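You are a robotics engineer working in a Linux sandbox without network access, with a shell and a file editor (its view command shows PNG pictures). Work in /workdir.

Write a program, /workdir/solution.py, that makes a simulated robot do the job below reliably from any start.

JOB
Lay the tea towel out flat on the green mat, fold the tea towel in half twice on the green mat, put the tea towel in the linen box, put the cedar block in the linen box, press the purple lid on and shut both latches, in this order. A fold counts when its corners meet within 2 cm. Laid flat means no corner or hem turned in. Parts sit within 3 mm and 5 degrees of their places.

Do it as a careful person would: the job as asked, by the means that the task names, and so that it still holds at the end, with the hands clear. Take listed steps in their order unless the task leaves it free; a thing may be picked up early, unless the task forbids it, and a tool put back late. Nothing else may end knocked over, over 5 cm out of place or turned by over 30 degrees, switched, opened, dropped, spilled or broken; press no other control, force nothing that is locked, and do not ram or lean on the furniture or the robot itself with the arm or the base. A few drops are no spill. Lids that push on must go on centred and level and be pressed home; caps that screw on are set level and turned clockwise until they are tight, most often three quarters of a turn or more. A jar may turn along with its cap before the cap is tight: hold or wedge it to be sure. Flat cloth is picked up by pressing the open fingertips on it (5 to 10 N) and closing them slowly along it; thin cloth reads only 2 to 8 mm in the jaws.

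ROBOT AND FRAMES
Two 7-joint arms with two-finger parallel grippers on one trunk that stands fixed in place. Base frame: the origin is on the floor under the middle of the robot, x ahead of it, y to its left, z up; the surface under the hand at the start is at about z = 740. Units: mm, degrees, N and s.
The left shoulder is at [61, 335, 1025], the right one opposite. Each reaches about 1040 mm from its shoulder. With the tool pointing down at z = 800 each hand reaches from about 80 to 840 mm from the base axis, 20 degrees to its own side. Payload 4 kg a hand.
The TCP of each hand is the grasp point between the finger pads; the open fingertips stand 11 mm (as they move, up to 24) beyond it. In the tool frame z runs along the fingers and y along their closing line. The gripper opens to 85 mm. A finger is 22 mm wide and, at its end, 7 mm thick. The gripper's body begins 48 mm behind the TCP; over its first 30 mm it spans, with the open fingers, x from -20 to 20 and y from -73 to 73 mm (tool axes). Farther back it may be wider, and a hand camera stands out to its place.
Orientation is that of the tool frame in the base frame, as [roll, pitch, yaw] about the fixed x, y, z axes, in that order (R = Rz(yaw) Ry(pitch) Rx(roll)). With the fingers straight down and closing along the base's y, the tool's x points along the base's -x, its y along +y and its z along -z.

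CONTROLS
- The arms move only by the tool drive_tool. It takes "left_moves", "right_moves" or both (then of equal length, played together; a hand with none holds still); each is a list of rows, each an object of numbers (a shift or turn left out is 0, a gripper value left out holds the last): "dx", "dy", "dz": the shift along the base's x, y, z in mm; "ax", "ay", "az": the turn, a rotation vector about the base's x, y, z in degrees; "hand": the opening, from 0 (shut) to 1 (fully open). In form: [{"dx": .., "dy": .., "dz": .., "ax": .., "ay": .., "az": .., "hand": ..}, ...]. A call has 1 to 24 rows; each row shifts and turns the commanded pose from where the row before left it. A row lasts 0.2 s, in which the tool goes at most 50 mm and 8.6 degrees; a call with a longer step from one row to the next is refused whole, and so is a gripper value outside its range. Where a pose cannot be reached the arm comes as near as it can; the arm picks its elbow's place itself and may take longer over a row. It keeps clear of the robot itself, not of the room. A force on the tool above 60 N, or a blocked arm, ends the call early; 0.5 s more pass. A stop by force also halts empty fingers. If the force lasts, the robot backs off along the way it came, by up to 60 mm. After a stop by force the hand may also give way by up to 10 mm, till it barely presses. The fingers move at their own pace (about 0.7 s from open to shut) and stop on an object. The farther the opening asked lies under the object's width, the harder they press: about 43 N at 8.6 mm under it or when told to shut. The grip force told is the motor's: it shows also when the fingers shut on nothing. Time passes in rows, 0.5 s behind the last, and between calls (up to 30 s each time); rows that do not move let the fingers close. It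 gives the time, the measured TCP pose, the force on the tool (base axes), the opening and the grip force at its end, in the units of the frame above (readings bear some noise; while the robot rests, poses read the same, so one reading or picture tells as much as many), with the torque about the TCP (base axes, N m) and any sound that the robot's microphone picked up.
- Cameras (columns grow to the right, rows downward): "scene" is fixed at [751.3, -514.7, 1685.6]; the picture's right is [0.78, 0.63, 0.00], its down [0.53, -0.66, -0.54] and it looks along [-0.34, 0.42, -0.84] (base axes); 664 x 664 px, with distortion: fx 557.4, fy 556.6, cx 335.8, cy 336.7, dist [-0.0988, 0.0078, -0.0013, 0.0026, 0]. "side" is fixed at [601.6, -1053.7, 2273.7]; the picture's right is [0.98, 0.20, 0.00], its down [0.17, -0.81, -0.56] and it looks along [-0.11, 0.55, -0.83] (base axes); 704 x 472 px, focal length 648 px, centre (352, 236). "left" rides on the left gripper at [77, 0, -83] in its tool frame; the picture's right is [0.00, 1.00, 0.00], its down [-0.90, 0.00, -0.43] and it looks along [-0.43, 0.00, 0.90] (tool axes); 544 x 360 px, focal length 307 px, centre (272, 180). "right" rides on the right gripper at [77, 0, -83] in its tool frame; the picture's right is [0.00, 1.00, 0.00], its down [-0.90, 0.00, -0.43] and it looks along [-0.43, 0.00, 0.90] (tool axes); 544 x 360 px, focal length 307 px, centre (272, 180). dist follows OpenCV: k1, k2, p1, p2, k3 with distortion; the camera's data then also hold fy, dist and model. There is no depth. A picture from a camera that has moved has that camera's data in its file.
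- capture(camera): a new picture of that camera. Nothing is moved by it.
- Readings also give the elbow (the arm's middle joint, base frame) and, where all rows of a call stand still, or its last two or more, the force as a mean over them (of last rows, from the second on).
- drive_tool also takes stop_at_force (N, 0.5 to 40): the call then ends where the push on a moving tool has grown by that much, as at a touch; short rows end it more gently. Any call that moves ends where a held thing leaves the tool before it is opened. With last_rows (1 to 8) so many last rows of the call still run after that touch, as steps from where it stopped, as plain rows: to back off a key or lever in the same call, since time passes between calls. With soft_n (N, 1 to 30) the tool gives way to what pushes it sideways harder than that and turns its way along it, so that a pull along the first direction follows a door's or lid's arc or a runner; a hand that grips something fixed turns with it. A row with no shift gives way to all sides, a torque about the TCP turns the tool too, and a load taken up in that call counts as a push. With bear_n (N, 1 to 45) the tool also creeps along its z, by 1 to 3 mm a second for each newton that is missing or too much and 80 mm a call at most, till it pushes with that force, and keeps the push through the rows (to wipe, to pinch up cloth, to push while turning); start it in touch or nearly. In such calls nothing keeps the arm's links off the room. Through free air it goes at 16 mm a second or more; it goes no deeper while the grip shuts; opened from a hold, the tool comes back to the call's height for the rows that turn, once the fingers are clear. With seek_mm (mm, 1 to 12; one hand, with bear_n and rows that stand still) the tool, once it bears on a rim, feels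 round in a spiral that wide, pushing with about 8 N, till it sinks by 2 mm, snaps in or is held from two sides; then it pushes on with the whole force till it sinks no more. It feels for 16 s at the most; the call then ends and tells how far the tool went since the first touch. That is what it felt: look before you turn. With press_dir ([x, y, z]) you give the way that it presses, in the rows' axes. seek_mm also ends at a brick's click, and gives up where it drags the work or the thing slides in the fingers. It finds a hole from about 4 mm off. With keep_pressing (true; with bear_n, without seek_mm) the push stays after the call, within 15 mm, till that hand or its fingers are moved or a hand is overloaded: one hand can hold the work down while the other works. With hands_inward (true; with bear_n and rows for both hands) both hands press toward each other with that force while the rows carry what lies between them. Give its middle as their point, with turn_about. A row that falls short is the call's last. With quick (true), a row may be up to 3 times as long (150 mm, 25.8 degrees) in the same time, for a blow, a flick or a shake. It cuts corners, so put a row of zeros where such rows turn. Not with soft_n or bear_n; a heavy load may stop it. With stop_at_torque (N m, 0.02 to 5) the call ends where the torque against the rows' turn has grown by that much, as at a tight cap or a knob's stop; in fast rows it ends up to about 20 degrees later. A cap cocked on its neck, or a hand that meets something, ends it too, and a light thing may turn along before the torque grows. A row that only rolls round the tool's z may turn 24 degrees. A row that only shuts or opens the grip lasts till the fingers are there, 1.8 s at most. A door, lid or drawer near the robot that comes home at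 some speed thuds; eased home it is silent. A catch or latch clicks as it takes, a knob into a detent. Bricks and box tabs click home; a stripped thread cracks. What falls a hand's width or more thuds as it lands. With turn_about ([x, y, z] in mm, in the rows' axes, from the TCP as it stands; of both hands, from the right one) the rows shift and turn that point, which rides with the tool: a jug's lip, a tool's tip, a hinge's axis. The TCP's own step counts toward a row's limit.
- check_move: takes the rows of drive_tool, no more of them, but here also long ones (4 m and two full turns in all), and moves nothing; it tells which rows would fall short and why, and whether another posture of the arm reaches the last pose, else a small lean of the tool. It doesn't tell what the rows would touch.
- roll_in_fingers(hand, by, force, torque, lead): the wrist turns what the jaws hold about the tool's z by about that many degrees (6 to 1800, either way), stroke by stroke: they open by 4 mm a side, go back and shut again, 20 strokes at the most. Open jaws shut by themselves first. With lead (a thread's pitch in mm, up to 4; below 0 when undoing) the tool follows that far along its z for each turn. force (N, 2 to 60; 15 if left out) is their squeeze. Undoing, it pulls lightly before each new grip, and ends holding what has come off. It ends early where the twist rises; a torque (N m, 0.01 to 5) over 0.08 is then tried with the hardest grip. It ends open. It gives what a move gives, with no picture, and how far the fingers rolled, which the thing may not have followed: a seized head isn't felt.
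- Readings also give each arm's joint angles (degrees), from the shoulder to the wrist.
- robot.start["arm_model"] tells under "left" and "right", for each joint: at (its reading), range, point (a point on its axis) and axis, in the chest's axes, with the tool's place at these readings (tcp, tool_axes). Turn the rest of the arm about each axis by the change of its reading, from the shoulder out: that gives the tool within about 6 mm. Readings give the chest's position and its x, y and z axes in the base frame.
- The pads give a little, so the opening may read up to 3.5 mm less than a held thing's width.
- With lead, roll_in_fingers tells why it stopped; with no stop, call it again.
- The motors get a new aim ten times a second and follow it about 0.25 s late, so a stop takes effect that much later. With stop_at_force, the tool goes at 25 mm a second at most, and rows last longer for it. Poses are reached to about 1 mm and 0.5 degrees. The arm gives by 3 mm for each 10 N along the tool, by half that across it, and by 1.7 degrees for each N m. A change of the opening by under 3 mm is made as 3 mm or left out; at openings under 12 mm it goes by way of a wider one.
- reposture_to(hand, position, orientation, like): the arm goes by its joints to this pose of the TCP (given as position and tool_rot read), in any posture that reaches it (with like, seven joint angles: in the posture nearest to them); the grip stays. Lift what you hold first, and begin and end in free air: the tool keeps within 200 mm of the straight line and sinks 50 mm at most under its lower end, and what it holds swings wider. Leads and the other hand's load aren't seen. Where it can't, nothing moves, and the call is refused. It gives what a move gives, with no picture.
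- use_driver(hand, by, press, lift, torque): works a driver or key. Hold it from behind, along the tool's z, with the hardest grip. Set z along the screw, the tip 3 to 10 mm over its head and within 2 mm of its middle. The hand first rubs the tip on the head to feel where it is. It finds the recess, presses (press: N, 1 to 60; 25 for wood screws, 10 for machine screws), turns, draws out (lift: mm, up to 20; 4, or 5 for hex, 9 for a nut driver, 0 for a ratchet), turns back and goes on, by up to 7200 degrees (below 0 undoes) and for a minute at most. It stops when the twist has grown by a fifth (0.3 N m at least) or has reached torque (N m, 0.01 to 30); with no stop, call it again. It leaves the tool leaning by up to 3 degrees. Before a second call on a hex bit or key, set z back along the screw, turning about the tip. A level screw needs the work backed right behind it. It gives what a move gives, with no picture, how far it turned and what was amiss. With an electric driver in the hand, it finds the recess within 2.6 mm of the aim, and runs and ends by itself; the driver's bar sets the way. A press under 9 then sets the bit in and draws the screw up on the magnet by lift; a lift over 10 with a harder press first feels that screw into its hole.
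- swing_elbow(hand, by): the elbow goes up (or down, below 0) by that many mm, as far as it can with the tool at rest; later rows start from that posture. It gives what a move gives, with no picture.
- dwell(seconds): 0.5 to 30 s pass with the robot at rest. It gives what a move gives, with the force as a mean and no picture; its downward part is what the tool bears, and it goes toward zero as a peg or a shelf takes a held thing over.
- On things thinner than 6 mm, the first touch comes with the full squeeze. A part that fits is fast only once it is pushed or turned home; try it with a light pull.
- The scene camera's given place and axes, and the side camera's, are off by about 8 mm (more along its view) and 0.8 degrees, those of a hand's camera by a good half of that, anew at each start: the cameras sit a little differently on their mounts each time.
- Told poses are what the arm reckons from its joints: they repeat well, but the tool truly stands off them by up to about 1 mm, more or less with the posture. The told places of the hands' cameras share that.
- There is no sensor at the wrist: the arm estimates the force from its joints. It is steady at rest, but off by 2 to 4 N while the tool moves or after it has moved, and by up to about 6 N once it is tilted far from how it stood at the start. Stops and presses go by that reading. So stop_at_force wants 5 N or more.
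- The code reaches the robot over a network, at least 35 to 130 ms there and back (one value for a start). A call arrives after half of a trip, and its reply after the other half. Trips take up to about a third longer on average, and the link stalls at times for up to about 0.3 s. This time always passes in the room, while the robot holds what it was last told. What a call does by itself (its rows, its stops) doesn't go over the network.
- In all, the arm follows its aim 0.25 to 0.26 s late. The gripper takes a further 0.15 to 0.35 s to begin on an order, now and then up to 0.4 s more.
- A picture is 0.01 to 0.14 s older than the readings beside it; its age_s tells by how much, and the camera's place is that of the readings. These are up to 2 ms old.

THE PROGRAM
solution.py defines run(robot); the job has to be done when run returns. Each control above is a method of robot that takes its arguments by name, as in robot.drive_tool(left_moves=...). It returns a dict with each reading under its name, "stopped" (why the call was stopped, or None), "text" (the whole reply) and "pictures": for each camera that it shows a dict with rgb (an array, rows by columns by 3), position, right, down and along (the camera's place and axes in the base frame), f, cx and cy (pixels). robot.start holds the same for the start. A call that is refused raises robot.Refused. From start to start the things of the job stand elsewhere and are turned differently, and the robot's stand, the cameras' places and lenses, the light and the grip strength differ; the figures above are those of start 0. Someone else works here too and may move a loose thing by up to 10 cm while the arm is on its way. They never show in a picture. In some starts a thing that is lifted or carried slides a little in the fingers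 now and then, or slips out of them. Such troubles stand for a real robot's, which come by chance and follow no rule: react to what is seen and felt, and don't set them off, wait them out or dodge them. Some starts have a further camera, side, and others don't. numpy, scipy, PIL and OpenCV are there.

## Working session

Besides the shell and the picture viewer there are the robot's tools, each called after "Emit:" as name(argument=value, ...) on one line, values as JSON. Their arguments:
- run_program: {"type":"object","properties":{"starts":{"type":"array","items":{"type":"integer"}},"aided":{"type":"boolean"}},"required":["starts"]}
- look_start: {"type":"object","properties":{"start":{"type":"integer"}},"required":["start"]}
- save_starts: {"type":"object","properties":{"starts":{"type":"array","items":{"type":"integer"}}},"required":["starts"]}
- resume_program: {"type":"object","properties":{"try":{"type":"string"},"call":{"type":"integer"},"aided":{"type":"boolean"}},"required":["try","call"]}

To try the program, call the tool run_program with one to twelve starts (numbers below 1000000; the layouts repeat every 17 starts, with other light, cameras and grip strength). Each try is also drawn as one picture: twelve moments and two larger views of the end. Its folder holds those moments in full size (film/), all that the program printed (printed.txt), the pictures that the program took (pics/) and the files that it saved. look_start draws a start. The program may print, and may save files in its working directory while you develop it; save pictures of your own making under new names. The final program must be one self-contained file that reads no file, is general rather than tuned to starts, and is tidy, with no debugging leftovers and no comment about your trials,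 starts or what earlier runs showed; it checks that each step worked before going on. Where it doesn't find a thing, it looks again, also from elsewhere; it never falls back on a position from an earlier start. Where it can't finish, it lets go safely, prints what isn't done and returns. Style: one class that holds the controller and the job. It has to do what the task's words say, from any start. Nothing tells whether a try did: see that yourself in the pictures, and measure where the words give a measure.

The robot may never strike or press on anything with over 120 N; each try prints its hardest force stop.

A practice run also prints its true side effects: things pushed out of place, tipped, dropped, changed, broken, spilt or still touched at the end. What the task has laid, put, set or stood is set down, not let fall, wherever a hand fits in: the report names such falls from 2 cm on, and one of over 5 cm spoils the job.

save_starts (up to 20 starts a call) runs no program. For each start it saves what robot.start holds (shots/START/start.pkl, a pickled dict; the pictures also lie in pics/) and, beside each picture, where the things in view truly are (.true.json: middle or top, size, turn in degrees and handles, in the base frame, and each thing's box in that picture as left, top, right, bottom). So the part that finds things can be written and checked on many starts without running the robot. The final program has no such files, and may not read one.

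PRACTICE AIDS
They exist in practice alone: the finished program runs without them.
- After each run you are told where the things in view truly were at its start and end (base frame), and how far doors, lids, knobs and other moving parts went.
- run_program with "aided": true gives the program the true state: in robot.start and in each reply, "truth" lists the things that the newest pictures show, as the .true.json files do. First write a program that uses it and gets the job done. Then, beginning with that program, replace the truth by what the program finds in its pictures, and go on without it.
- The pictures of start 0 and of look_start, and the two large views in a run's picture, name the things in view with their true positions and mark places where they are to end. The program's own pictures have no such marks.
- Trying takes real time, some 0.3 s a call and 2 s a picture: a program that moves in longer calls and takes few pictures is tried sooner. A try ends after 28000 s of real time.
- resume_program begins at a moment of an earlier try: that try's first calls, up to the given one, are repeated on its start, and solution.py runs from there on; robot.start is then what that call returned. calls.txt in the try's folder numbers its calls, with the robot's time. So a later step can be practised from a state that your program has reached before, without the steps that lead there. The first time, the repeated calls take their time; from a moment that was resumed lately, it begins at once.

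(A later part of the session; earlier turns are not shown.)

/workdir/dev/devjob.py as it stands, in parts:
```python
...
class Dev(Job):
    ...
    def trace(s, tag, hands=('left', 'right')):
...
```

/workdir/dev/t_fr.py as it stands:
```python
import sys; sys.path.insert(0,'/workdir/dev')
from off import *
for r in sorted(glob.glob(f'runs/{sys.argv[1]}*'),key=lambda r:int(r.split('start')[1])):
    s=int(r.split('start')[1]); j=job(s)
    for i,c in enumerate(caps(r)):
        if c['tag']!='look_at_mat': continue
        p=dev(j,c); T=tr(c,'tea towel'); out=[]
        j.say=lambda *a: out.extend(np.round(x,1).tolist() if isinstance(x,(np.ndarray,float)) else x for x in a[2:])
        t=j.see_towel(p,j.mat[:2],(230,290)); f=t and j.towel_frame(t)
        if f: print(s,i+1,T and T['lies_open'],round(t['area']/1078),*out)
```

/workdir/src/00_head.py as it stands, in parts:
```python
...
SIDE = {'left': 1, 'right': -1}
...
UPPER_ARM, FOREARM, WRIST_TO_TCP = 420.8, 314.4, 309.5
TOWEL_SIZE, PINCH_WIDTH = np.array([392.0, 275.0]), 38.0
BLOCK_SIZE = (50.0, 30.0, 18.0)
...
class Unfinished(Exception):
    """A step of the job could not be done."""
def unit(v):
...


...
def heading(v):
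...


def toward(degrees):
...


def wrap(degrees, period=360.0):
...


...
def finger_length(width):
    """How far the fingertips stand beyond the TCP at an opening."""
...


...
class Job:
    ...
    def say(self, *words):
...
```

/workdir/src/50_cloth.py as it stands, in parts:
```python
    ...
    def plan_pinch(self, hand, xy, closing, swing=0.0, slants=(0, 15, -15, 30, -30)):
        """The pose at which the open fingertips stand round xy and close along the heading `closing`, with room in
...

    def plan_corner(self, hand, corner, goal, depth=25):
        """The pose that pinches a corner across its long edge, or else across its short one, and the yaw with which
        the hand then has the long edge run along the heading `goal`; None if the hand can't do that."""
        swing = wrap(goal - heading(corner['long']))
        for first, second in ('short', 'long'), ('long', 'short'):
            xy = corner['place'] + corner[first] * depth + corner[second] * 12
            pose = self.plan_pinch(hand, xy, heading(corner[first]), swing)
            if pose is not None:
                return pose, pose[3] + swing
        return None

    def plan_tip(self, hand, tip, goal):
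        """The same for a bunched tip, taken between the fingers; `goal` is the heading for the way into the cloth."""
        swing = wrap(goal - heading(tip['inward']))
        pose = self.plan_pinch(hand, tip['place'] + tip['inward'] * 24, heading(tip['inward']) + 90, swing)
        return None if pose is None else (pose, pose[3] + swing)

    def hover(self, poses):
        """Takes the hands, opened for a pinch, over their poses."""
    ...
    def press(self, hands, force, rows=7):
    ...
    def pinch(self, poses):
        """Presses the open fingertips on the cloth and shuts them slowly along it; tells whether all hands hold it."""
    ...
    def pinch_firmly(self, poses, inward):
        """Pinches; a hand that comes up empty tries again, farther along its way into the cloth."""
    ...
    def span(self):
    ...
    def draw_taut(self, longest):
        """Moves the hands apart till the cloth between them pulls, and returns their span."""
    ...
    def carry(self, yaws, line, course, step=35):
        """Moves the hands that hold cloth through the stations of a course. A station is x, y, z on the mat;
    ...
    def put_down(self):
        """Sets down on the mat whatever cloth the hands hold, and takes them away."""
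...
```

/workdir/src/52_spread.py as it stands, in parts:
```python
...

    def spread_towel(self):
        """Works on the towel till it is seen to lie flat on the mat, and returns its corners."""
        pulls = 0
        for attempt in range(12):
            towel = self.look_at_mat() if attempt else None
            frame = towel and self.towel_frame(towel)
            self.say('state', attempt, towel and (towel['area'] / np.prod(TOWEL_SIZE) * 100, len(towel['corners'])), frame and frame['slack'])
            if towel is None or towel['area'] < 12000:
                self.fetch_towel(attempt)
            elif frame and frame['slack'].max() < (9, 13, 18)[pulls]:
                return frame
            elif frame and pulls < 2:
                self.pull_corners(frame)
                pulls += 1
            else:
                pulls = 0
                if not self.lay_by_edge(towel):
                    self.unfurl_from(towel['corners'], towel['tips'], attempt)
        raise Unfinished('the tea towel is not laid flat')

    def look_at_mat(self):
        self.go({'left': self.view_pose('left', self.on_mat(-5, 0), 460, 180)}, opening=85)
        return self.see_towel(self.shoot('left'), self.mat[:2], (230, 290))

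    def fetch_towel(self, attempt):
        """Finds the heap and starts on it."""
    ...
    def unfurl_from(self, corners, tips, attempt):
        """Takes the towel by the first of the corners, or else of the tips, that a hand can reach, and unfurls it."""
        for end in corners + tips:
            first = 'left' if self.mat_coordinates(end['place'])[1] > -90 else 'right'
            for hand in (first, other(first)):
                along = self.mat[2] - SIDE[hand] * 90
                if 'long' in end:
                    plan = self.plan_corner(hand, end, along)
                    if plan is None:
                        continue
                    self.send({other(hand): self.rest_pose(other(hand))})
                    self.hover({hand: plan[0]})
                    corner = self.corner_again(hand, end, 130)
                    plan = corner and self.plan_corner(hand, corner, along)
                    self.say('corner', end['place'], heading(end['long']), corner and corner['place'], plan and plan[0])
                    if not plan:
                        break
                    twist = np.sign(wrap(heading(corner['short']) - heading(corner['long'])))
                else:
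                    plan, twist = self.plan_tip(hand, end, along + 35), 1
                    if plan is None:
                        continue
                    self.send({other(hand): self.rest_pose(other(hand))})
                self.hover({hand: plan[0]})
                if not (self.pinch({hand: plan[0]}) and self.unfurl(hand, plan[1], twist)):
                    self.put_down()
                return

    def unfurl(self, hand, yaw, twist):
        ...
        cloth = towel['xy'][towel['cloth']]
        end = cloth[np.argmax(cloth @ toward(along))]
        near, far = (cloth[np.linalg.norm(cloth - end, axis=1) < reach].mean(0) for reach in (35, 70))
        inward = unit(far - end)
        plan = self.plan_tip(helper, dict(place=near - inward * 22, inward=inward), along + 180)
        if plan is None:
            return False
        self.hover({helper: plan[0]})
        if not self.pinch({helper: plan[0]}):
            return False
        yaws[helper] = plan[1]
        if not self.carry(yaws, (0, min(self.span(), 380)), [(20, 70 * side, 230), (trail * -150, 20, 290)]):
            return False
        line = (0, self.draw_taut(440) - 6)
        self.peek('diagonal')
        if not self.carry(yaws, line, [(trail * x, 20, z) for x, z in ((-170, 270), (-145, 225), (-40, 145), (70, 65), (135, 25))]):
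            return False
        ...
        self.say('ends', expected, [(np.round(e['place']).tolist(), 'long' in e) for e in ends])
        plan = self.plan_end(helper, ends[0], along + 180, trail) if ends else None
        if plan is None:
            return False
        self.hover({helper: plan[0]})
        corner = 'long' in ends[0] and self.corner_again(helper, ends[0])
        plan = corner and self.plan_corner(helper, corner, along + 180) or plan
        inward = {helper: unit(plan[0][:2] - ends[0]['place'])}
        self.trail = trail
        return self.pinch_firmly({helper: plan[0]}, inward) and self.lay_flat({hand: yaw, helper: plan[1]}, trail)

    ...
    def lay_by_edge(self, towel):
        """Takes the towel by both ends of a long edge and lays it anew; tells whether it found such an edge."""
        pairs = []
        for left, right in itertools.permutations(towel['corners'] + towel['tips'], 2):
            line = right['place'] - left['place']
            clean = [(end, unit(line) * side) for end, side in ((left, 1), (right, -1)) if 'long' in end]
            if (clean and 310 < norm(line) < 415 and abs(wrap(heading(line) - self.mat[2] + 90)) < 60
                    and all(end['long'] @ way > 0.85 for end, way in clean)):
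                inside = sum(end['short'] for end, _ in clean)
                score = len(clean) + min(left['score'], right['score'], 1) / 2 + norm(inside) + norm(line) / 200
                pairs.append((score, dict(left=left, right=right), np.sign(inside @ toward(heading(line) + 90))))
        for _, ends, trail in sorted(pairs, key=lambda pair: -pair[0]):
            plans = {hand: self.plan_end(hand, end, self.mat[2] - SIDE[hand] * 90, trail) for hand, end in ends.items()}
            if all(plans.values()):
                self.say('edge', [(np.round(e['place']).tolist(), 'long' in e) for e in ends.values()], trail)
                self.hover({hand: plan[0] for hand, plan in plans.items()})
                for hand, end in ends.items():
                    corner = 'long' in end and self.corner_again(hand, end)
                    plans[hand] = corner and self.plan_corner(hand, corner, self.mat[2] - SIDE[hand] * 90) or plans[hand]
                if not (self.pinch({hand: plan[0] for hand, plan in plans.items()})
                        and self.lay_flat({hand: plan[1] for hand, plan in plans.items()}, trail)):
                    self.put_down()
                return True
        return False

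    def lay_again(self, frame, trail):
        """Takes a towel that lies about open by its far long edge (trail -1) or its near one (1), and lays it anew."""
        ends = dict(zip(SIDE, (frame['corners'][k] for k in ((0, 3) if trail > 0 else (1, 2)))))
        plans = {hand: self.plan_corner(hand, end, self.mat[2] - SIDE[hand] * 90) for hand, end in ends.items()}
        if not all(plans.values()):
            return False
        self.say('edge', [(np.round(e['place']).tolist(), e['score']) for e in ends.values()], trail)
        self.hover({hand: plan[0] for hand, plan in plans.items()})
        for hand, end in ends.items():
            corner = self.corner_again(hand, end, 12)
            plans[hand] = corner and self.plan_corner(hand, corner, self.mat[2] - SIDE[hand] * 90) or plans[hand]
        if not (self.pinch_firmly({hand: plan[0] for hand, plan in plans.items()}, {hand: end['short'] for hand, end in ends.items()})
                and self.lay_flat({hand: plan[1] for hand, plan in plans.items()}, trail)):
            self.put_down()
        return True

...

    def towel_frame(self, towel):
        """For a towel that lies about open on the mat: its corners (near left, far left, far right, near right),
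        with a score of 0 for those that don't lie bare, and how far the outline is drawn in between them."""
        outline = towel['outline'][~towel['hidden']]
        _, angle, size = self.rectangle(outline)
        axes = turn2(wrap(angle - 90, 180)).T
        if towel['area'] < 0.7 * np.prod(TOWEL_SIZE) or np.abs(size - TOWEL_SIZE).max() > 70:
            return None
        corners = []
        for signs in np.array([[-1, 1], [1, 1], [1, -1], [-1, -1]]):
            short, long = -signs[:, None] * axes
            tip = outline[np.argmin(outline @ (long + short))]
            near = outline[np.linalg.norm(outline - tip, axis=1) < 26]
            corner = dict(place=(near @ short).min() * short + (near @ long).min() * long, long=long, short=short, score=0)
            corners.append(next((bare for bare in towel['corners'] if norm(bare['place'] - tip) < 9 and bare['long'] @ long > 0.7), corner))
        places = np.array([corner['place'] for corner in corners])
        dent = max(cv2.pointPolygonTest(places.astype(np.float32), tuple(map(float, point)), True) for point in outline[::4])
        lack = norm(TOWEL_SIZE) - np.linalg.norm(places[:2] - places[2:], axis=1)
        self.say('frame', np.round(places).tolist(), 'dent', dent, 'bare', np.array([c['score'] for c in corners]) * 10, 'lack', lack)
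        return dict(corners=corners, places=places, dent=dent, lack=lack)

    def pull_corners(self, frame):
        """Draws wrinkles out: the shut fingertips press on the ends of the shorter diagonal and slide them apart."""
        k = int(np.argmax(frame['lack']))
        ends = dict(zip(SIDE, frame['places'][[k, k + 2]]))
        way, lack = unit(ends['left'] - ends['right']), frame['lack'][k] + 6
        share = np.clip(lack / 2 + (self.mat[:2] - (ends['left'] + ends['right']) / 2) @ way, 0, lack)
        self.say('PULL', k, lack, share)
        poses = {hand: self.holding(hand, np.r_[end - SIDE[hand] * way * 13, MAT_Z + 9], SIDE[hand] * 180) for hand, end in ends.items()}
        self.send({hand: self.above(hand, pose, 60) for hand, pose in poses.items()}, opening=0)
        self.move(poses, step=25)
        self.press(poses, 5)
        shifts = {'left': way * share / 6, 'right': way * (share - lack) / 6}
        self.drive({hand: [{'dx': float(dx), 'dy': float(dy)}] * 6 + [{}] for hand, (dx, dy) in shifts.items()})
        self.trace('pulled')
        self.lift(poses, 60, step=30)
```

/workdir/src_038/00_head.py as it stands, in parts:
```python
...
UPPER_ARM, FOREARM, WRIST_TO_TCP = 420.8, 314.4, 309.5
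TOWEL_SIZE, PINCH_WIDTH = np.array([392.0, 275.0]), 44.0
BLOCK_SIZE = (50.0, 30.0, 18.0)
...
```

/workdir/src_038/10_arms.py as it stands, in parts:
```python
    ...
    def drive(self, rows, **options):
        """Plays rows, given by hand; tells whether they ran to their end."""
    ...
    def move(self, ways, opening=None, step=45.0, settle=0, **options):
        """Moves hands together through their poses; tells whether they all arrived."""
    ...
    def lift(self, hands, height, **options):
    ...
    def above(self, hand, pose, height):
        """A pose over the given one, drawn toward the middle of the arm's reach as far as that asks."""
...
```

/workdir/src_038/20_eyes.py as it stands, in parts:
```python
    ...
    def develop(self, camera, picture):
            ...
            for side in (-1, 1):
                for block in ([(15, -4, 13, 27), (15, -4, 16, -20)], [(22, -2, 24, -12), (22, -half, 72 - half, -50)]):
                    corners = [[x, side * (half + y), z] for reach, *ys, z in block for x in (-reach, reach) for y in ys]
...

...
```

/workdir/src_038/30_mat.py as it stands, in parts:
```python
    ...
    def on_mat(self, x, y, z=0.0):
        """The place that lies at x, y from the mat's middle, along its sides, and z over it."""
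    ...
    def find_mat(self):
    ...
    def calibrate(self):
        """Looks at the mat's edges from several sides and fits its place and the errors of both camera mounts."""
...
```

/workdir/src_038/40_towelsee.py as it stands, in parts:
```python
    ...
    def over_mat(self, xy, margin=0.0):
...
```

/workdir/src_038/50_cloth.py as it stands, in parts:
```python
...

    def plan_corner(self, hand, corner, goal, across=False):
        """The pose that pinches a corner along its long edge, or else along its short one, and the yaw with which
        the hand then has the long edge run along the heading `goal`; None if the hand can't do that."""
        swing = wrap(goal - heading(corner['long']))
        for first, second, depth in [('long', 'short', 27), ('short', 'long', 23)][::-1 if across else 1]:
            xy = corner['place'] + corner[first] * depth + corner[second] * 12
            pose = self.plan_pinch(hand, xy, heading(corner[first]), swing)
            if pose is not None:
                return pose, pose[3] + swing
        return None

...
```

View /workdir/v/a.png

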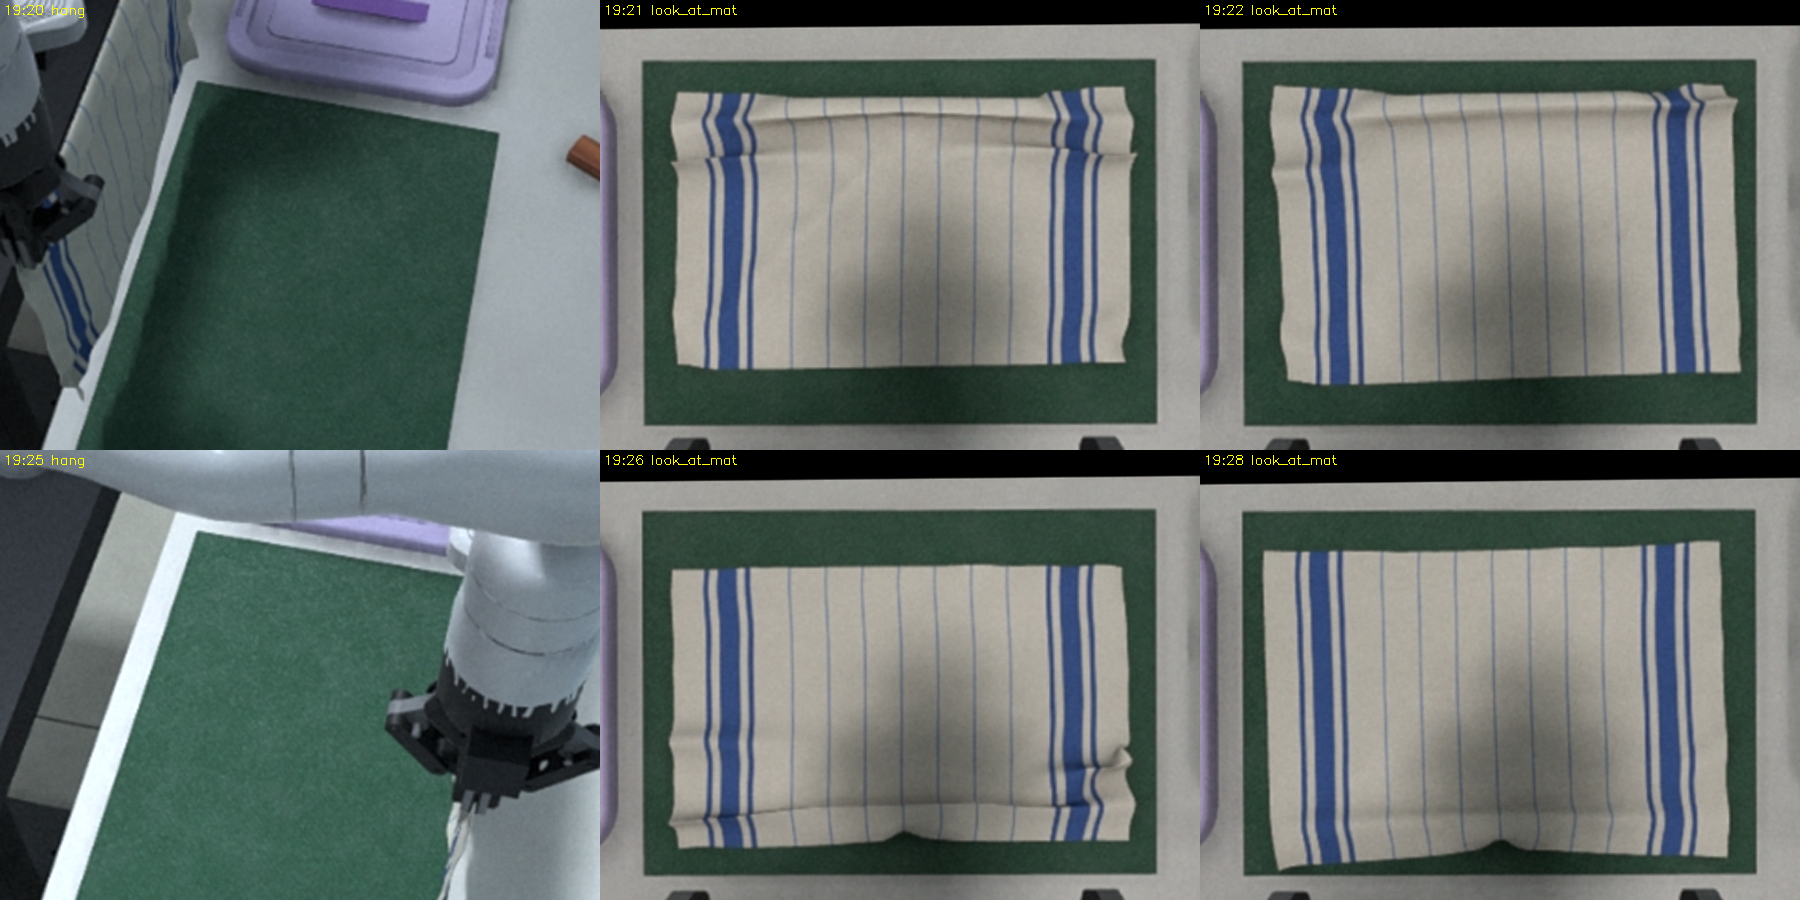

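```bash
cd /workdir
python3 - <<'EOF'
p='src/00_head.py'; s=open(p).read()
s=s.replace("np.array([392.0, 275.0]), 38.0","np.array([392.0, 275.0]), 44.0"); open(p,'w').write(s)
p='src/20_eyes.py'; s=open(p).read()
s=s.replace("[(15, -4, 13, 27), (15, -4, 16, -20)]","[(14, -4, 13, finger_length(2 * half) + 2), (15, -4, 16, -20)]"); open(p,'w').write(s)
p='src/50_cloth.py'; s=open(p).read()
a=s.index("    def plan_corner"); b=s.index("    def plan_tip")
s=s[:a]+'''    def plan_corner(self, hand, corner, goal, across=False):
        """The pose that pinches a corner, closing along its long edge or across it, and the yaw with which the hand
        then has the long edge run along the heading `goal`; None if the hand can't do that."""
        swing = wrap(goal - heading(corner['long']))
        first, second, depth = ('short', 'long', 38) if across else ('long', 'short', 27)
        pose = self.plan_pinch(hand, corner['place'] + corner[first] * depth + corner[second] * 12, heading(corner[first]), swing)
        return None if pose is None else (pose, pose[3] + swing)

'''+s[b:]
open(p,'w').write(s)
p='src/52_spread.py'; s=open(p).read()
a=s.index("    def spread_towel"); b=s.index("    def look_at_mat")
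s=s[:a]+'''    def spread_towel(self):
        """Works on the towel till it is seen to lie flat on the mat, and returns its corners."""
        pulls, self.trail = 0, 1
        for attempt in range(self.attempts):
            towel = self.look_at_mat() if attempt else None
            frame = towel and self.towel_frame(towel)
            if towel is None or towel['area'] < 12000:
                self.fetch_towel(attempt)
            elif frame and frame['bare'] and frame['dent'] < 5 and frame['lack'].max() < 5 and self.over_mat(frame['places']).all():
                self.say('STEP FLAT')
                return frame
            elif frame and frame['bare'] and frame['lack'].max() > 4 and pulls < 2:
                self.pull_corners(frame)
                pulls += 1
            else:
                pulls = 0
                if not (frame and self.lay_again(frame) or self.lay_by_edge(towel)):
                    self.unfurl_from(towel['corners'], towel['tips'], attempt)
            if self.now['time_s'] > self.limit: self.look_at_mat(); break
        raise Unfinished('the tea towel is not laid flat')

'''+s[b:]
s=s.replace("self.on_mat(-5, 0), 460","self.on_mat(-10, 0), 460")
s=s.replace("        self.trail = trail\n","")
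a=s.index("    def lay_again"); b=s.index("    def towel_frame")
s=s[:a]+'''    def lay_again(self, frame):
        """Takes a towel that lies about open by the long edge that trailed, and lays it anew; tells whether it could."""
        trail = -self.trail
        ends = dict(zip(SIDE, (frame['corners'][k] for k in ((0, 3) if trail > 0 else (1, 2)))))
        plans = {hand: self.plan_corner(hand, end, self.mat[2] - SIDE[hand] * 90, True) for hand, end in ends.items()}
        if not all(plans.values()):
            return False
        self.say('edge', [(np.round(e['place']).tolist(), round(float(e['score']), 2)) for e in ends.values()], trail)
        self.hover({hand: plan[0] for hand, plan in plans.items()})
        if not (self.pinch_firmly({hand: plan[0] for hand, plan in plans.items()},
                                  {hand: unit(end['short'] + end['long']) for hand, end in ends.items()})
                and self.lay_flat({hand: plan[1] for hand, plan in plans.items()}, trail, True)):
            self.put_down()
        return True

    def lay_flat(self, yaws, trail, across=False):
        """Lifts the towel by the long edge that the hands hold and drags it down across the mat, so that it trails
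        toward the far side (trail 1) or the near one (-1). A step back at the end lays the held hem outward; then
        the fingertips open on it and draw the slack out."""
        self.trail = trail
        drop, slide = (217, 65) if across else (263, 45)
        self.move({hand: self.above(hand, self.pose(hand), 70) for hand in SIDE}, step=25)
        if not self.carry(yaws, (0, min(self.span() - 8, 355 if across else 290)), [(trail * x, 0, drop + 55) for x in (60, 150)]):
            return False
        line = (0, self.draw_taut(380 if across else 350) - 3)
        course = [(trail * x, 0, z) for x, z in ((195, drop + 37), (172, drop + 3), (171 - drop, 44))]
        if not (self.carry(yaws, line, course) and self.carry(yaws, line, [(trail * (206 - drop), 0, 6)], step=10)):
            return False
        self.press(SIDE, 5, 4)
        ahead = toward(self.mat[2]) * -trail
        steps = [(4, width) for width in (14, 20, 26, 33, 40, 46)] + [(slide / 6, 46)] * 6 + [(0, 46)]
        self.drive({hand: [{'dx': float(ahead[0] * on), 'dy': float(ahead[1] * on + side * on / 30), 'hand': width / 85}
                           for on, width in steps] for hand, side in SIDE.items()}, bear_n=5, press_dir=[0, 0, -1])
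        self.trace('slid')
        self.lift(SIDE, 70, step=25)
        return True

'''+s[b:]
s=s.replace("return dict(corners=corners, places=places, dent=dent, lack=lack)","return dict(corners=corners, places=places, dent=dent, lack=lack, bare=all(corner['score'] for corner in corners))")
s=s.replace("""* 6 + [{}] for hand, (dx, dy) in shifts.items()})""","""* 6 + [{}] for hand, (dx, dy) in shifts.items()},
                   bear_n=5, press_dir=[0, 0, -1])""")
s=s.replace("""                if not (self.pinch({hand: plan[0]}) and self.unfurl""","""                inward = {hand: unit(plan[0][:2] - (corner if 'long' in end else end)['place'])}
                if not (self.pinch_firmly({hand: plan[0]}, inward) and self.unfurl""")
s=s.replace("if not self.pinch({helper: plan[0]}):","if not self.pinch_firmly({helper: plan[0]}, {helper: inward}):")
s=s.replace("""                if not (self.pinch({hand: plan[0] for hand, plan in plans.items()})
                        and self.lay_flat({hand: plan[1] for hand, plan in plans.items()}, trail)):""","""                inward = {hand: unit(plans[hand][0][:2] - end['place']) for hand, end in ends.items()}
                if not (self.pinch_firmly({hand: plan[0] for hand, plan in plans.items()}, inward)
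                        and self.lay_flat({hand: plan[1] for hand, plan in plans.items()}, trail)):""")
open(p,'w').write(s)
EOF
cat > dev/e43.py <<'EOF'
def run(robot):
    s = Dev(robot); s.attempts = 14; s.limit = 330
    try:
        s.find_mat(); s.calibrate(); s.spread_towel()
    except Exception:
        import traceback; s.say(traceback.format_exc()[-600:])
EOF
./mk.sh e43; python3 dev/t_fr.py 039_start19 | cut -c1-120; grep -n "inward" src/52_spread.py | cut -c1-170
```

```text
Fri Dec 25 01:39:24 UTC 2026
19 16 0.89 91 dent 13.3 bare [0.0, 3.4, 2.7, 2.9] lack [9.6, 34.5]
19 17 0.91 93 dent 12.7 bare [0.0, 3.4, 3.0, 2.4] lack [7.0, 26.9]
19 21 0.84 87 dent 9.7 bare [3.3, 3.3, 3.4, 3.5] lack [19.0, 24.0]
19 22 0.9 93 dent 9.4 bare [3.3, 3.6, 0.0, 3.8] lack [9.2, 3.8]
19 26 0.87 89 dent 11.7 bare [3.2, 3.3, 3.4, 3.5] lack [20.4, 18.1]
19 27 0.92 93 dent 9.7 bare [0.0, 3.6, 3.5, 3.3] lack [-2.9, 23.4]
19 28 0.98 99 dent 12.0 bare [0.0, 3.6, 3.5, 0.0] lack [3.7, -5.1]
36:        tips = [dict(place=heap + toward(way) * 55, inward=-toward(way)) for way in (180, 135)]
63:                inward = {hand: unit(plan[0][:2] - (corner if 'long' in end else end)['place'])}
64:                if not (self.pinch_firmly({hand: plan[0]}, inward) and self.unfurl(hand, plan[1], twist)):
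87:        inward = unit(far - end)
88:        plan = self.plan_tip(helper, dict(place=near - inward * 22, inward=inward), along + 180)
92:        if not self.pinch_firmly({helper: plan[0]}, {helper: inward}):
114:        inward = {helper: unit(plan[0][:2] - ends[0]['place'])}
115:        return self.pinch_firmly({helper: plan[0]}, inward) and self.lay_flat({hand: yaw, helper: plan[1]}, trail)
147:                inward = {hand: unit(plans[hand][0][:2] - end['place']) for hand, end in ends.items()}
148:                if not (self.pinch_firmly({hand: plan[0] for hand, plan in plans.items()}, inward)
```

Emit:
run_program(starts=[17,18,20,21,23,24,26,27,28,30], aided=true)

```text
start 17: the program ran to its end; ended at 363 s after 154 calls; force stops 0; side effects: none; picture: runs/040_start17/film.png
truly, at the start (base frame, mm): tea towel middle [700.0, -63.0, 762.0], its own corners [[757.0, 39.0, 742.0], [650.0, -60.0, 741.0], [682.0, -189.0, 742.0], [801.0, -45.0, 741.0]], 24% lying open; green mat top [390.0, -20.0, 743.0], turned -90.0 degrees; linen box top [425.0, -368.0, 744.0], turned -180.0 degrees; cedar block middle [664.0, 218.0, 749.0], turned -156.0 degrees; linen box lid middle [390.0, 338.0, 749.0], turned -180.0 degrees; linen box middle [425.0, -368.0, 775.0], turned -180.0 degrees; linen box left latch middle [589.0, -368.0, 784.0], turned to 118.0 degrees (shut 0.0, open 120.0); tennis ball middle [656.0, -239.0, 778.0], turned 125.0 degrees; ball dish middle [656.0, -239.0, 755.0], turned -55.0 degrees; linen box right latch middle [262.0, -368.0, 784.0], turned to 118.0 degrees (shut 0.0, open 120.0)
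truly, at the end (base frame, mm): tea towel middle [343.0, -21.0, 752.0], its own corners [[413.0, 67.0, 744.0], [426.0, -169.0, 756.0], [315.0, -209.0, 744.0], [374.0, 131.0, 744.0]], 37% lying open; green mat top [390.0, -20.0, 743.0], turned -90.0 degrees; linen box top [425.0, -368.0, 744.0], turned -180.0 degrees; cedar block middle [664.0, 218.0, 749.0], turned -156.0 degrees; linen box lid middle [390.0, 338.0, 749.0], turned -180.0 degrees; linen box middle [425.0, -368.0, 775.0], turned -180.0 degrees; linen box right latch middle [262.0, -368.0, 784.0], turned to 118.0 degrees (shut 0.0, open 120.0); linen box left latch middle [589.0, -368.0, 784.0], turned to 118.0 degrees (shut 0.0, open 120.0); yellow t-shirt middle [725.0, -634.0, 776.0], its own corners (two of the hem, then the upper outer ends) [[656.0, -636.0, 745.0], [713.0, -634.0, 745.0], [753.0, -731.0, 745.0], [665.0, -556.0, 750.0]], the middle of its top edge [832.0, -649.0, 746.0], 21% lying open
truly, parts that move: linen box left latch turns from 0 (shut) to 120 (open) degrees: 118 at the start, 118 to 118 on the way, 118 at the end; linen box right latch turns from 0 (shut) to 120 (open) degrees: 118 at the start, 118 to 118 on the way, 118 at the end

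start 18: the program ran to its end; ended at 353 s after 147 calls; force stops 0; side effects: none; picture: runs/040_start18/film.png
truly, at the start (base frame, mm): tea towel middle [680.0, -32.0, 763.0], its own corners [[689.0, 80.0, 742.0], [627.0, -49.0, 741.0], [682.0, -139.0, 741.0], [767.0, 14.0, 742.0]], 20% lying open; green mat top [440.0, 30.0, 743.0], turned -90.0 degrees; linen box top [475.0, -318.0, 744.0], turned 180.0 degrees; cedar block middle [641.0, 254.0, 749.0], turned -107.0 degrees; linen box lid middle [440.0, 388.0, 749.0], turned 180.0 degrees; linen box right latch middle [312.0, -318.0, 784.0], turned to 118.0 degrees (shut 0.0, open 120.0); linen box middle [475.0, -318.0, 775.0], turned 180.0 degrees; linen box left latch middle [638.0, -318.0, 784.0], turned to 118.0 degrees (shut 0.0, open 120.0); tennis ball middle [700.0, -206.0, 778.0], turned 95.0 degrees
truly, at the end (base frame, mm): tea towel middle [436.0, 14.0, 747.0], its own corners [[345.0, 212.0, 744.0], [324.0, -156.0, 751.0], [526.0, -200.0, 744.0], [565.0, 183.0, 755.0]], 75% lying open; green mat top [440.0, 30.0, 743.0], turned -90.0 degrees; linen box top [475.0, -318.0, 744.0], turned 180.0 degrees; cedar block middle [641.0, 254.0, 749.0], turned -107.0 degrees; linen box lid middle [440.0, 388.0, 749.0], turned 180.0 degrees; linen box right latch middle [312.0, -318.0, 784.0], turned to 118.0 degrees (shut 0.0, open 120.0); linen box middle [475.0, -318.0, 775.0], turned 180.0 degrees
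truly, parts that move: linen box right latch turns from 0 (shut) to 120 (open) degrees: 118 at the start, 118 to 118 on the way, 118 at the end; linen box left latch turns from 0 (shut) to 120 (open) degrees: 118 at the start, 118 to 118 on the way, 118 at the end

start 20: the program ran to its end; ended at 366 s after 153 calls; force stops 0; side effects: none; picture: runs/040_start20/film.png
truly, at the start (base frame, mm): tea towel middle [712.0, -70.0, 765.0], its own corners [[715.0, 52.0, 742.0], [656.0, -86.0, 742.0], [730.0, -184.0, 741.0], [749.0, 6.0, 741.0]], 21% lying open; green mat top [390.0, -20.0, 743.0], turned -90.0 degrees; linen box top [425.0, -368.0, 744.0], turned -180.0 degrees; cedar block middle [678.0, 266.0, 749.0], turned -152.0 degrees; linen box lid middle [390.0, 338.0, 749.0], turned -180.0 degrees; linen box middle [425.0, -368.0, 775.0], turned -180.0 degrees; linen box right latch middle [262.0, -368.0, 784.0], turned to 118.0 degrees (shut 0.0, open 120.0); linen box left latch middle [589.0, -368.0, 784.0], turned to 118.0 degrees (shut 0.0, open 120.0); tennis ball middle [688.0, -258.0, 778.0], turned 61.0 degrees; ball dish middle [688.0, -258.0, 755.0], turned -119.0 degrees
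truly, at the end (base frame, mm): tea towel middle [367.0, -20.0, 757.0], its own corners [[459.0, -24.0, 745.0], [322.0, -114.0, 746.0], [503.0, -12.0, 744.0], [390.0, 138.0, 744.0]], 34% lying open; green mat top [390.0, -20.0, 743.0], turned -90.0 degrees; linen box top [425.0, -368.0, 744.0], turned -180.0 degrees; cedar block middle [678.0, 266.0, 749.0], turned -152.0 degrees; linen box lid middle [390.0, 338.0, 749.0], turned -180.0 degrees; linen box middle [425.0, -368.0, 775.0], turned -180.0 degrees; linen box right latch middle [262.0, -368.0, 784.0], turned to 118.0 degrees (shut 0.0, open 120.0); linen box left latch middle [589.0, -368.0, 784.0], turned to 118.0 degrees (shut 0.0, open 120.0); yellow t-shirt middle [725.0, -634.0, 776.0], its own corners (two of the hem, then the upper outer ends) [[656.0, -636.0, 745.0], [713.0, -634.0, 745.0], [753.0, -731.0, 745.0], [665.0, -556.0, 750.0]], the middle of its top edge [832.0, -649.0, 746.0], 21% lying open
truly, parts that move: linen box right latch turns from 0 (shut) to 120 (open) degrees: 118 at the start, 118 to 118 on the way, 118 at the end; linen box left latch turns from 0 (shut) to 120 (open) degrees: 118 at the start, 118 to 118 on the way, 118 at the end

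start 21: the program ran to its end; ended at 347 s after 144 calls; force stops 0; side effects: none; picture: runs/040_start21/film.png
truly, at the start (base frame, mm): tea towel middle [728.0, 49.0, 762.0], its own corners [[764.0, 155.0, 741.0], [674.0, 38.0, 742.0], [698.0, -61.0, 741.0], [778.0, 97.0, 742.0]], 18% lying open; green mat top [390.0, 30.0, 743.0], turned -90.0 degrees; linen box top [425.0, -318.0, 744.0], turned -180.0 degrees; cedar block middle [720.0, 334.0, 749.0], turned -77.0 degrees; linen box lid middle [390.0, 388.0, 749.0], turned -180.0 degrees; linen box middle [425.0, -318.0, 775.0], turned -180.0 degrees; linen box left latch middle [589.0, -318.0, 784.0], turned to 118.0 degrees (shut 0.0, open 120.0); linen box right latch middle [262.0, -318.0, 784.0], turned to 118.0 degrees (shut 0.0, open 120.0); tennis ball middle [703.0, -185.0, 778.0], turned 106.0 degrees; ball dish middle [703.0, -185.0, 755.0], turned -74.0 degrees
truly, at the end (base frame, mm): tea towel middle [399.0, 31.0, 748.0], its own corners [[484.0, 241.0, 744.0], [525.0, -148.0, 745.0], [273.0, -175.0, 747.0], [273.0, 220.0, 752.0]], 82% lying open; green mat top [390.0, 30.0, 743.0], turned -90.0 degrees; linen box top [423.0, -329.0, 744.0], turned 177.0 degrees; cedar block middle [720.0, 334.0, 749.0], turned -77.0 degrees; linen box lid middle [390.0, 388.0, 749.0], turned -180.0 degrees; linen box middle [423.0, -329.0, 775.0], turned 177.0 degrees; linen box right latch middle [260.0, -321.0, 784.0], turned to 118.2 degrees (shut 0.0, open 120.0); linen box left latch middle [587.0, -338.0, 784.0], turned to 118.2 degrees (shut 0.0, open 120.0); yellow t-shirt middle [725.0, -584.0, 776.0], its own corners (two of the hem, then the upper outer ends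) [[656.0, -586.0, 745.0], [713.0, -584.0, 745.0], [753.0, -681.0, 745.0], [664.0, -506.0, 750.0]], the middle of its top edge [832.0, -599.0, 746.0], 21% lying open; wash basket middle [730.0, -595.0, 777.0], turned -90.0 degrees
truly, parts that move: linen box left latch turns from 0 (shut) to 120 (open) degrees: 118 at the start, 118 to 118.2 on the way, 118.2 at the end; linen box right latch turns from 0 (shut) to 120 (open) degrees: 118 at the start, 118 to 118.2 on the way, 118.2 at the end

start 23: the program ran to its end; ended at 337 s after 131 calls; force stops 0; side effects: none; picture: runs/040_start23/film.png
truly, at the start (base frame, mm): tea towel middle [680.0, -46.0, 761.0], its own corners [[730.0, 59.0, 742.0], [624.0, -48.0, 741.0], [655.0, -152.0, 741.0], [780.0, -15.0, 741.0]], 22% lying open; green mat top [390.0, -20.0, 743.0], turned -90.0 degrees; linen box top [425.0, -368.0, 744.0], turned -180.0 degrees; cedar block middle [782.0, 122.0, 749.0], turned 177.0 degrees; linen box lid middle [390.0, 338.0, 749.0], turned -180.0 degrees; linen box middle [425.0, -368.0, 775.0], turned -180.0 degrees; linen box left latch middle [589.0, -368.0, 784.0], turned to 118.0 degrees (shut 0.0, open 120.0); tennis ball middle [650.0, -253.0, 778.0], turned 85.0 degrees; linen box right latch middle [262.0, -368.0, 784.0], turned to 118.0 degrees (shut 0.0, open 120.0); ball dish middle [650.0, -253.0, 755.0], turned -95.0 degrees
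truly, at the end (base frame, mm): tea towel middle [451.0, 85.0, 750.0], its own corners [[280.0, 144.0, 744.0], [363.0, 142.0, 744.0], [446.0, -118.0, 750.0], [515.0, 234.0, 741.0]], 47% lying open; green mat top [390.0, -20.0, 743.0], turned -90.0 degrees; linen box top [425.0, -368.0, 744.0], turned -180.0 degrees; cedar block middle [782.0, 122.0, 749.0], turned 177.0 degrees; linen box lid middle [390.0, 338.0, 749.0], turned -180.0 degrees; linen box middle [425.0, -368.0, 775.0], turned -180.0 degrees; linen box right latch middle [262.0, -368.0, 784.0], turned to 118.0 degrees (shut 0.0, open 120.0); linen box left latch middle [589.0, -368.0, 784.0], turned to 118.0 degrees (shut 0.0, open 120.0); yellow t-shirt middle [725.0, -634.0, 776.0], its own corners (two of the hem, then the upper outer ends) [[656.0, -636.0, 745.0], [713.0, -634.0, 745.0], [753.0, -731.0, 745.0], [665.0, -556.0, 750.0]], the middle of its top edge [832.0, -649.0, 746.0], 21% lying open
truly, parts that move: linen box left latch turns from 0 (shut) to 120 (open) degrees: 118 at the start, 118 to 118 on the way, 118 at the end; linen box right latch turns from 0 (shut) to 120 (open) degrees: 118 at the start, 118 to 118 on the way, 118 at the end

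start 24: the program ran to its end; ended at 357 s after 145 calls; force stops 0; side effects: none; picture: runs/040_start24/film.png
truly, at the start (base frame, mm): tea towel middle [682.0, -51.0, 761.0], its own corners [[666.0, 73.0, 742.0], [637.0, -73.0, 741.0], [721.0, -180.0, 741.0], [779.0, 17.0, 741.0]], 25% lying open; green mat top [390.0, -20.0, 743.0], turned -90.0 degrees; linen box top [425.0, -368.0, 744.0], turned -180.0 degrees; cedar block middle [571.0, 340.0, 749.0], turned -98.0 degrees; linen box lid middle [390.0, 338.0, 749.0], turned -180.0 degrees; linen box middle [425.0, -368.0, 775.0], turned -180.0 degrees; linen box left latch middle [589.0, -368.0, 784.0], turned to 118.0 degrees (shut 0.0, open 120.0); tennis ball middle [667.0, -262.0, 778.0], turned 104.0 degrees; linen box right latch middle [262.0, -368.0, 784.0], turned to 118.0 degrees (shut 0.0, open 120.0); ball dish middle [667.0, -262.0, 755.0], turned -76.0 degrees
truly, at the end (base frame, mm): tea towel middle [387.0, -26.0, 745.0], its own corners [[485.0, 164.0, 749.0], [479.0, -213.0, 744.0], [273.0, -229.0, 744.0], [264.0, 166.0, 746.0]], 77% lying open; green mat top [390.0, -20.0, 743.0], turned -90.0 degrees; linen box top [425.0, -368.0, 744.0], turned -180.0 degrees; cedar block middle [571.0, 340.0, 749.0], turned -98.0 degrees; linen box lid middle [390.0, 338.0, 749.0], turned -180.0 degrees; linen box middle [425.0, -368.0, 775.0], turned -180.0 degrees; linen box right latch middle [262.0, -368.0, 784.0], turned to 118.0 degrees (shut 0.0, open 120.0); linen box left latch middle [589.0, -368.0, 784.0], turned to 118.0 degrees (shut 0.0, open 120.0); yellow t-shirt middle [725.0, -634.0, 776.0], its own corners (two of the hem, then the upper outer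 ends) [[656.0, -636.0, 745.0], [713.0, -634.0, 745.0], [753.0, -731.0, 745.0], [665.0, -556.0, 750.0]], the middle of its top edge [832.0, -649.0, 746.0], 21% lying open
truly, parts that move: linen box left latch turns from 0 (shut) to 120 (open) degrees: 118 at the start, 118 to 118 on the way, 118 at the end; linen box right latch turns from 0 (shut) to 120 (open) degrees: 118 at the start, 118 to 118 on the way, 118 at the end

start 26: the program ran to its end; ended at 344 s after 144 calls; force stops 0; side effects: none; picture: runs/040_start26/film.png
truly, at the start (base frame, mm): tea towel middle [688.0, -49.0, 761.0], its own corners [[744.0, 52.0, 742.0], [634.0, -41.0, 741.0], [675.0, -171.0, 741.0], [787.0, -7.0, 741.0]], 25% lying open; green mat top [390.0, -20.0, 743.0], turned -90.0 degrees; linen box top [425.0, -368.0, 744.0], turned -180.0 degrees; cedar block middle [697.0, 321.0, 749.0], turned -44.0 degrees; linen box lid middle [390.0, 338.0, 749.0], turned -180.0 degrees; linen box middle [425.0, -368.0, 775.0], turned -180.0 degrees; linen box right latch middle [262.0, -368.0, 784.0], turned to 118.0 degrees (shut 0.0, open 120.0); linen box left latch middle [589.0, -368.0, 784.0], turned to 118.0 degrees (shut 0.0, open 120.0); tennis ball middle [664.0, -299.0, 778.0], turned 114.0 degrees; ball dish middle [664.0, -299.0, 755.0], turned -66.0 degrees
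truly, at the end (base frame, mm): tea towel middle [407.0, -19.0, 745.0], its own corners [[279.0, 182.0, 744.0], [282.0, -214.0, 746.0], [522.0, -216.0, 744.0], [526.0, 172.0, 744.0]], 87% lying open; green mat top [390.0, -20.0, 743.0], turned -90.0 degrees; linen box top [425.0, -368.0, 744.0], turned -180.0 degrees; cedar block middle [697.0, 321.0, 749.0], turned -44.0 degrees; linen box lid middle [390.0, 338.0, 749.0], turned -180.0 degrees; linen box middle [425.0, -368.0, 775.0], turned -180.0 degrees; linen box right latch middle [262.0, -368.0, 784.0], turned to 118.0 degrees (shut 0.0, open 120.0); linen box left latch middle [589.0, -368.0, 784.0], turned to 118.0 degrees (shut 0.0, open 120.0); yellow t-shirt middle [725.0, -634.0, 776.0], its own corners (two of the hem, then the upper outer ends) [[656.0, -636.0, 745.0], [713.0, -634.0, 745.0], [753.0, -731.0, 745.0], [665.0, -556.0, 750.0]], the middle of its top edge [832.0, -649.0, 746.0], 21% lying open
truly, parts that move: linen box right latch turns from 0 (shut) to 120 (open) degrees: 118 at the start, 118 to 118 on the way, 118 at the end; linen box left latch turns from 0 (shut) to 120 (open) degrees: 118 at the start, 118 to 118 on the way, 118 at the end

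start 27: the program ran to its end; ended at 351 s after 151 calls; force stops 0; side effects: none; picture: runs/040_start27/film.png
truly, at the start (base frame, mm): tea towel middle [670.0, -5.0, 764.0], its own corners [[673.0, 114.0, 741.0], [617.0, -29.0, 741.0], [665.0, -136.0, 741.0], [753.0, 62.0, 741.0]], 24% lying open; green mat top [390.0, -20.0, 743.0], turned -90.0 degrees; linen box top [425.0, -368.0, 744.0], turned -180.0 degrees; cedar block middle [642.0, 279.0, 749.0], turned 56.0 degrees; linen box lid middle [390.0, 338.0, 749.0], turned -180.0 degrees; linen box left latch middle [589.0, -368.0, 784.0], turned to 118.0 degrees (shut 0.0, open 120.0); linen box middle [425.0, -368.0, 775.0], turned -180.0 degrees; tennis ball middle [672.0, -289.0, 778.0], turned 64.0 degrees; ball dish middle [672.0, -289.0, 755.0], turned -116.0 degrees; linen box right latch middle [262.0, -368.0, 784.0], turned to 118.0 degrees (shut 0.0, open 120.0)
truly, at the end (base frame, mm): tea towel middle [415.0, -23.0, 746.0], its own corners [[280.0, 168.0, 744.0], [299.0, -228.0, 744.0], [473.0, -212.0, 746.0], [527.0, 176.0, 744.0]], 82% lying open; green mat top [390.0, -20.0, 743.0], turned -90.0 degrees; linen box top [425.0, -368.0, 744.0], turned -180.0 degrees; cedar block middle [642.0, 279.0, 749.0], turned 56.0 degrees; linen box lid middle [390.0, 338.0, 749.0], turned -180.0 degrees; linen box middle [425.0, -368.0, 775.0], turned -180.0 degrees; linen box right latch middle [262.0, -368.0, 784.0], turned to 118.0 degrees (shut 0.0, open 120.0); linen box left latch middle [589.0, -368.0, 784.0], turned to 118.0 degrees (shut 0.0, open 120.0); yellow t-shirt middle [725.0, -634.0, 776.0], its own corners (two of the hem, then the upper outer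 ends) [[656.0, -636.0, 745.0], [713.0, -634.0, 745.0], [753.0, -731.0, 745.0], [665.0, -556.0, 750.0]], the middle of its top edge [832.0, -649.0, 746.0], 21% lying open
truly, parts that move: linen box left latch turns from 0 (shut) to 120 (open) degrees: 118 at the start, 118 to 118 on the way, 118 at the end; linen box right latch turns from 0 (shut) to 120 (open) degrees: 118 at the start, 118 to 118 on the way, 118 at the end

start 28: the program ran to its end; ended at 348 s after 153 calls; force stops 0; side effects: none; picture: runs/040_start28/film.png
truly, at the start (base frame, mm): tea towel middle [798.0, 42.0, 761.0], its own corners [[824.0, 157.0, 742.0], [753.0, 31.0, 741.0], [829.0, -72.0, 741.0], [903.0, 104.0, 741.0]], 22% lying open; green mat top [490.0, 30.0, 743.0], turned -90.0 degrees; linen box top [525.0, -318.0, 744.0], turned -180.0 degrees; cedar block middle [710.0, 304.0, 749.0], turned -112.0 degrees; linen box lid middle [490.0, 388.0, 749.0], turned -180.0 degrees; pawn middle [495.0, 777.0, 760.0], turned -83.0 degrees; pawn middle [495.0, 833.0, 760.0], turned -97.0 degrees; die middle [552.0, 777.0, 751.0], turned -85.0 degrees; counter tub middle [552.0, 833.0, 757.0], turned -92.0 degrees; linen box right latch middle [362.0, -318.0, 784.0], turned to 118.0 degrees (shut 0.0, open 120.0); dice shaker middle [615.0, 777.0, 760.0], turned -87.0 degrees; linen box middle [525.0, -318.0, 775.0], turned -180.0 degrees; counter tub middle [552.0, 889.0, 757.0], turned -93.0 degrees; card pack middle [612.0, 865.0, 761.0], turned -94.0 degrees; die middle [552.0, 945.0, 751.0], turned -84.0 degrees; sand timer middle [612.0, 945.0, 761.0], turned -86.0 degrees
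truly, at the end (base frame, mm): tea towel middle [493.0, 34.0, 746.0], its own corners [[378.0, 240.0, 744.0], [375.0, -152.0, 757.0], [545.0, -169.0, 756.0], [606.0, 202.0, 744.0]], 78% lying open; green mat top [490.0, 30.0, 743.0], turned -90.0 degrees; linen box top [525.0, -323.0, 744.0], turned 178.0 degrees; cedar block middle [710.0, 304.0, 749.0], turned -112.0 degrees; linen box lid middle [490.0, 388.0, 749.0], turned -180.0 degrees; linen box right latch middle [362.0, -318.0, 784.0], turned to 118.1 degrees (shut 0.0, open 120.0); linen box middle [525.0, -323.0, 775.0], turned 178.0 degrees
truly, parts that move: linen box right latch turns from 0 (shut) to 120 (open) degrees: 118 at the start, 118 to 118.1 on the way, 118.1 at the end; linen box left latch turns from 0 (shut) to 120 (open) degrees: 118 at the start, 118 to 118.1 on the way, 118.1 at the end

start 30: the program ran to its end; ended at 343 s after 153 calls; force stops 0; side effects: none; picture: runs/040_start30/film.png
truly, at the start (base frame, mm): tea towel middle [646.0, -45.0, 760.0], its own corners [[657.0, 72.0, 742.0], [591.0, -55.0, 741.0], [674.0, -171.0, 741.0], [701.0, 29.0, 741.0]], 25% lying open; green mat top [390.0, -20.0, 743.0], turned -90.0 degrees; linen box top [425.0, -368.0, 744.0], turned -180.0 degrees; cedar block middle [726.0, 128.0, 749.0], turned -56.0 degrees; linen box lid middle [390.0, 338.0, 749.0], turned -180.0 degrees; pawn middle [395.0, 727.0, 760.0], turned -83.0 degrees; die middle [452.0, 727.0, 751.0], turned -85.0 degrees; dice shaker middle [515.0, 727.0, 760.0], turned -87.0 degrees; counter tub middle [452.0, 783.0, 757.0], turned -92.0 degrees; pawn middle [395.0, 783.0, 760.0], turned -97.0 degrees; linen box middle [425.0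, -368.0, 775.0], turned -180.0 degrees; card pack middle [512.0, 815.0, 761.0], turned -94.0 degrees; linen box left latch middle [589.0, -368.0, 784.0], turned to 118.0 degrees (shut 0.0, open 120.0); counter tub middle [452.0, 839.0, 757.0], turned -93.0 degrees; linen box right latch middle [262.0, -368.0, 784.0], turned to 118.0 degrees (shut 0.0, open 120.0); wooden insert middle [635.0, 795.0, 759.0], turned -91.0 degrees
truly, at the end (base frame, mm): tea towel middle [396.0, -22.0, 745.0], its own corners [[270.0, 179.0, 745.0], [282.0, -209.0, 756.0], [500.0, -216.0, 745.0], [495.0, 171.0, 744.0]], 82% lying open; green mat top [390.0, -20.0, 743.0], turned -90.0 degrees; linen box top [424.0, -370.0, 744.0], turned 179.0 degrees; cedar block middle [726.0, 128.0, 749.0], turned -56.0 degrees; linen box lid middle [390.0, 338.0, 749.0], turned -180.0 degrees; linen box middle [424.0, -370.0, 775.0], turned 179.0 degrees; linen box right latch middle [261.0, -368.0, 784.0], turned to 118.1 degrees (shut 0.0, open 120.0); linen box left latch middle [588.0, -372.0, 784.0], turned to 118.1 degrees (shut 0.0, open 120.0); yellow t-shirt middle [725.0, -634.0, 776.0], its own corners (two of the hem, then the upper outer ends) [[656.0, -636.0, 745.0], [713.0, -634.0, 745.0], [753.0, -731.0, 745.0], [665.0, -556.0, 750.0]], the middle of its top edge [832.0, -649.0, 746.0], 21% lying open
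truly, parts that move: linen box left latch turns from 0 (shut) to 120 (open) degrees: 118 at the start, 118 to 118.1 on the way, 118.1 at the end; linen box right latch turns from 0 (shut) to 120 (open) degrees: 118 at the start, 118 to 118.1 on the way, 118.1 at the end
```

```bash
cd /workdir; python3 dev/t_mat.py 040 7 280; grep -c "Error" runs/040*/log.txt | tr '\n' ' '
```

```text
runs/040_start17/log.txt:0 runs/040_start18/log.txt:0 runs/040_start20/log.txt:0 runs/040_start21/log.txt:0 runs/040_start23/log.txt:0 runs/040_start24/log.txt:0 runs/040_start26/log.txt:0 runs/040_start27/log.txt:0 runs/040_start28/log.txt:0 runs/040_start30/log.txt:0 
```

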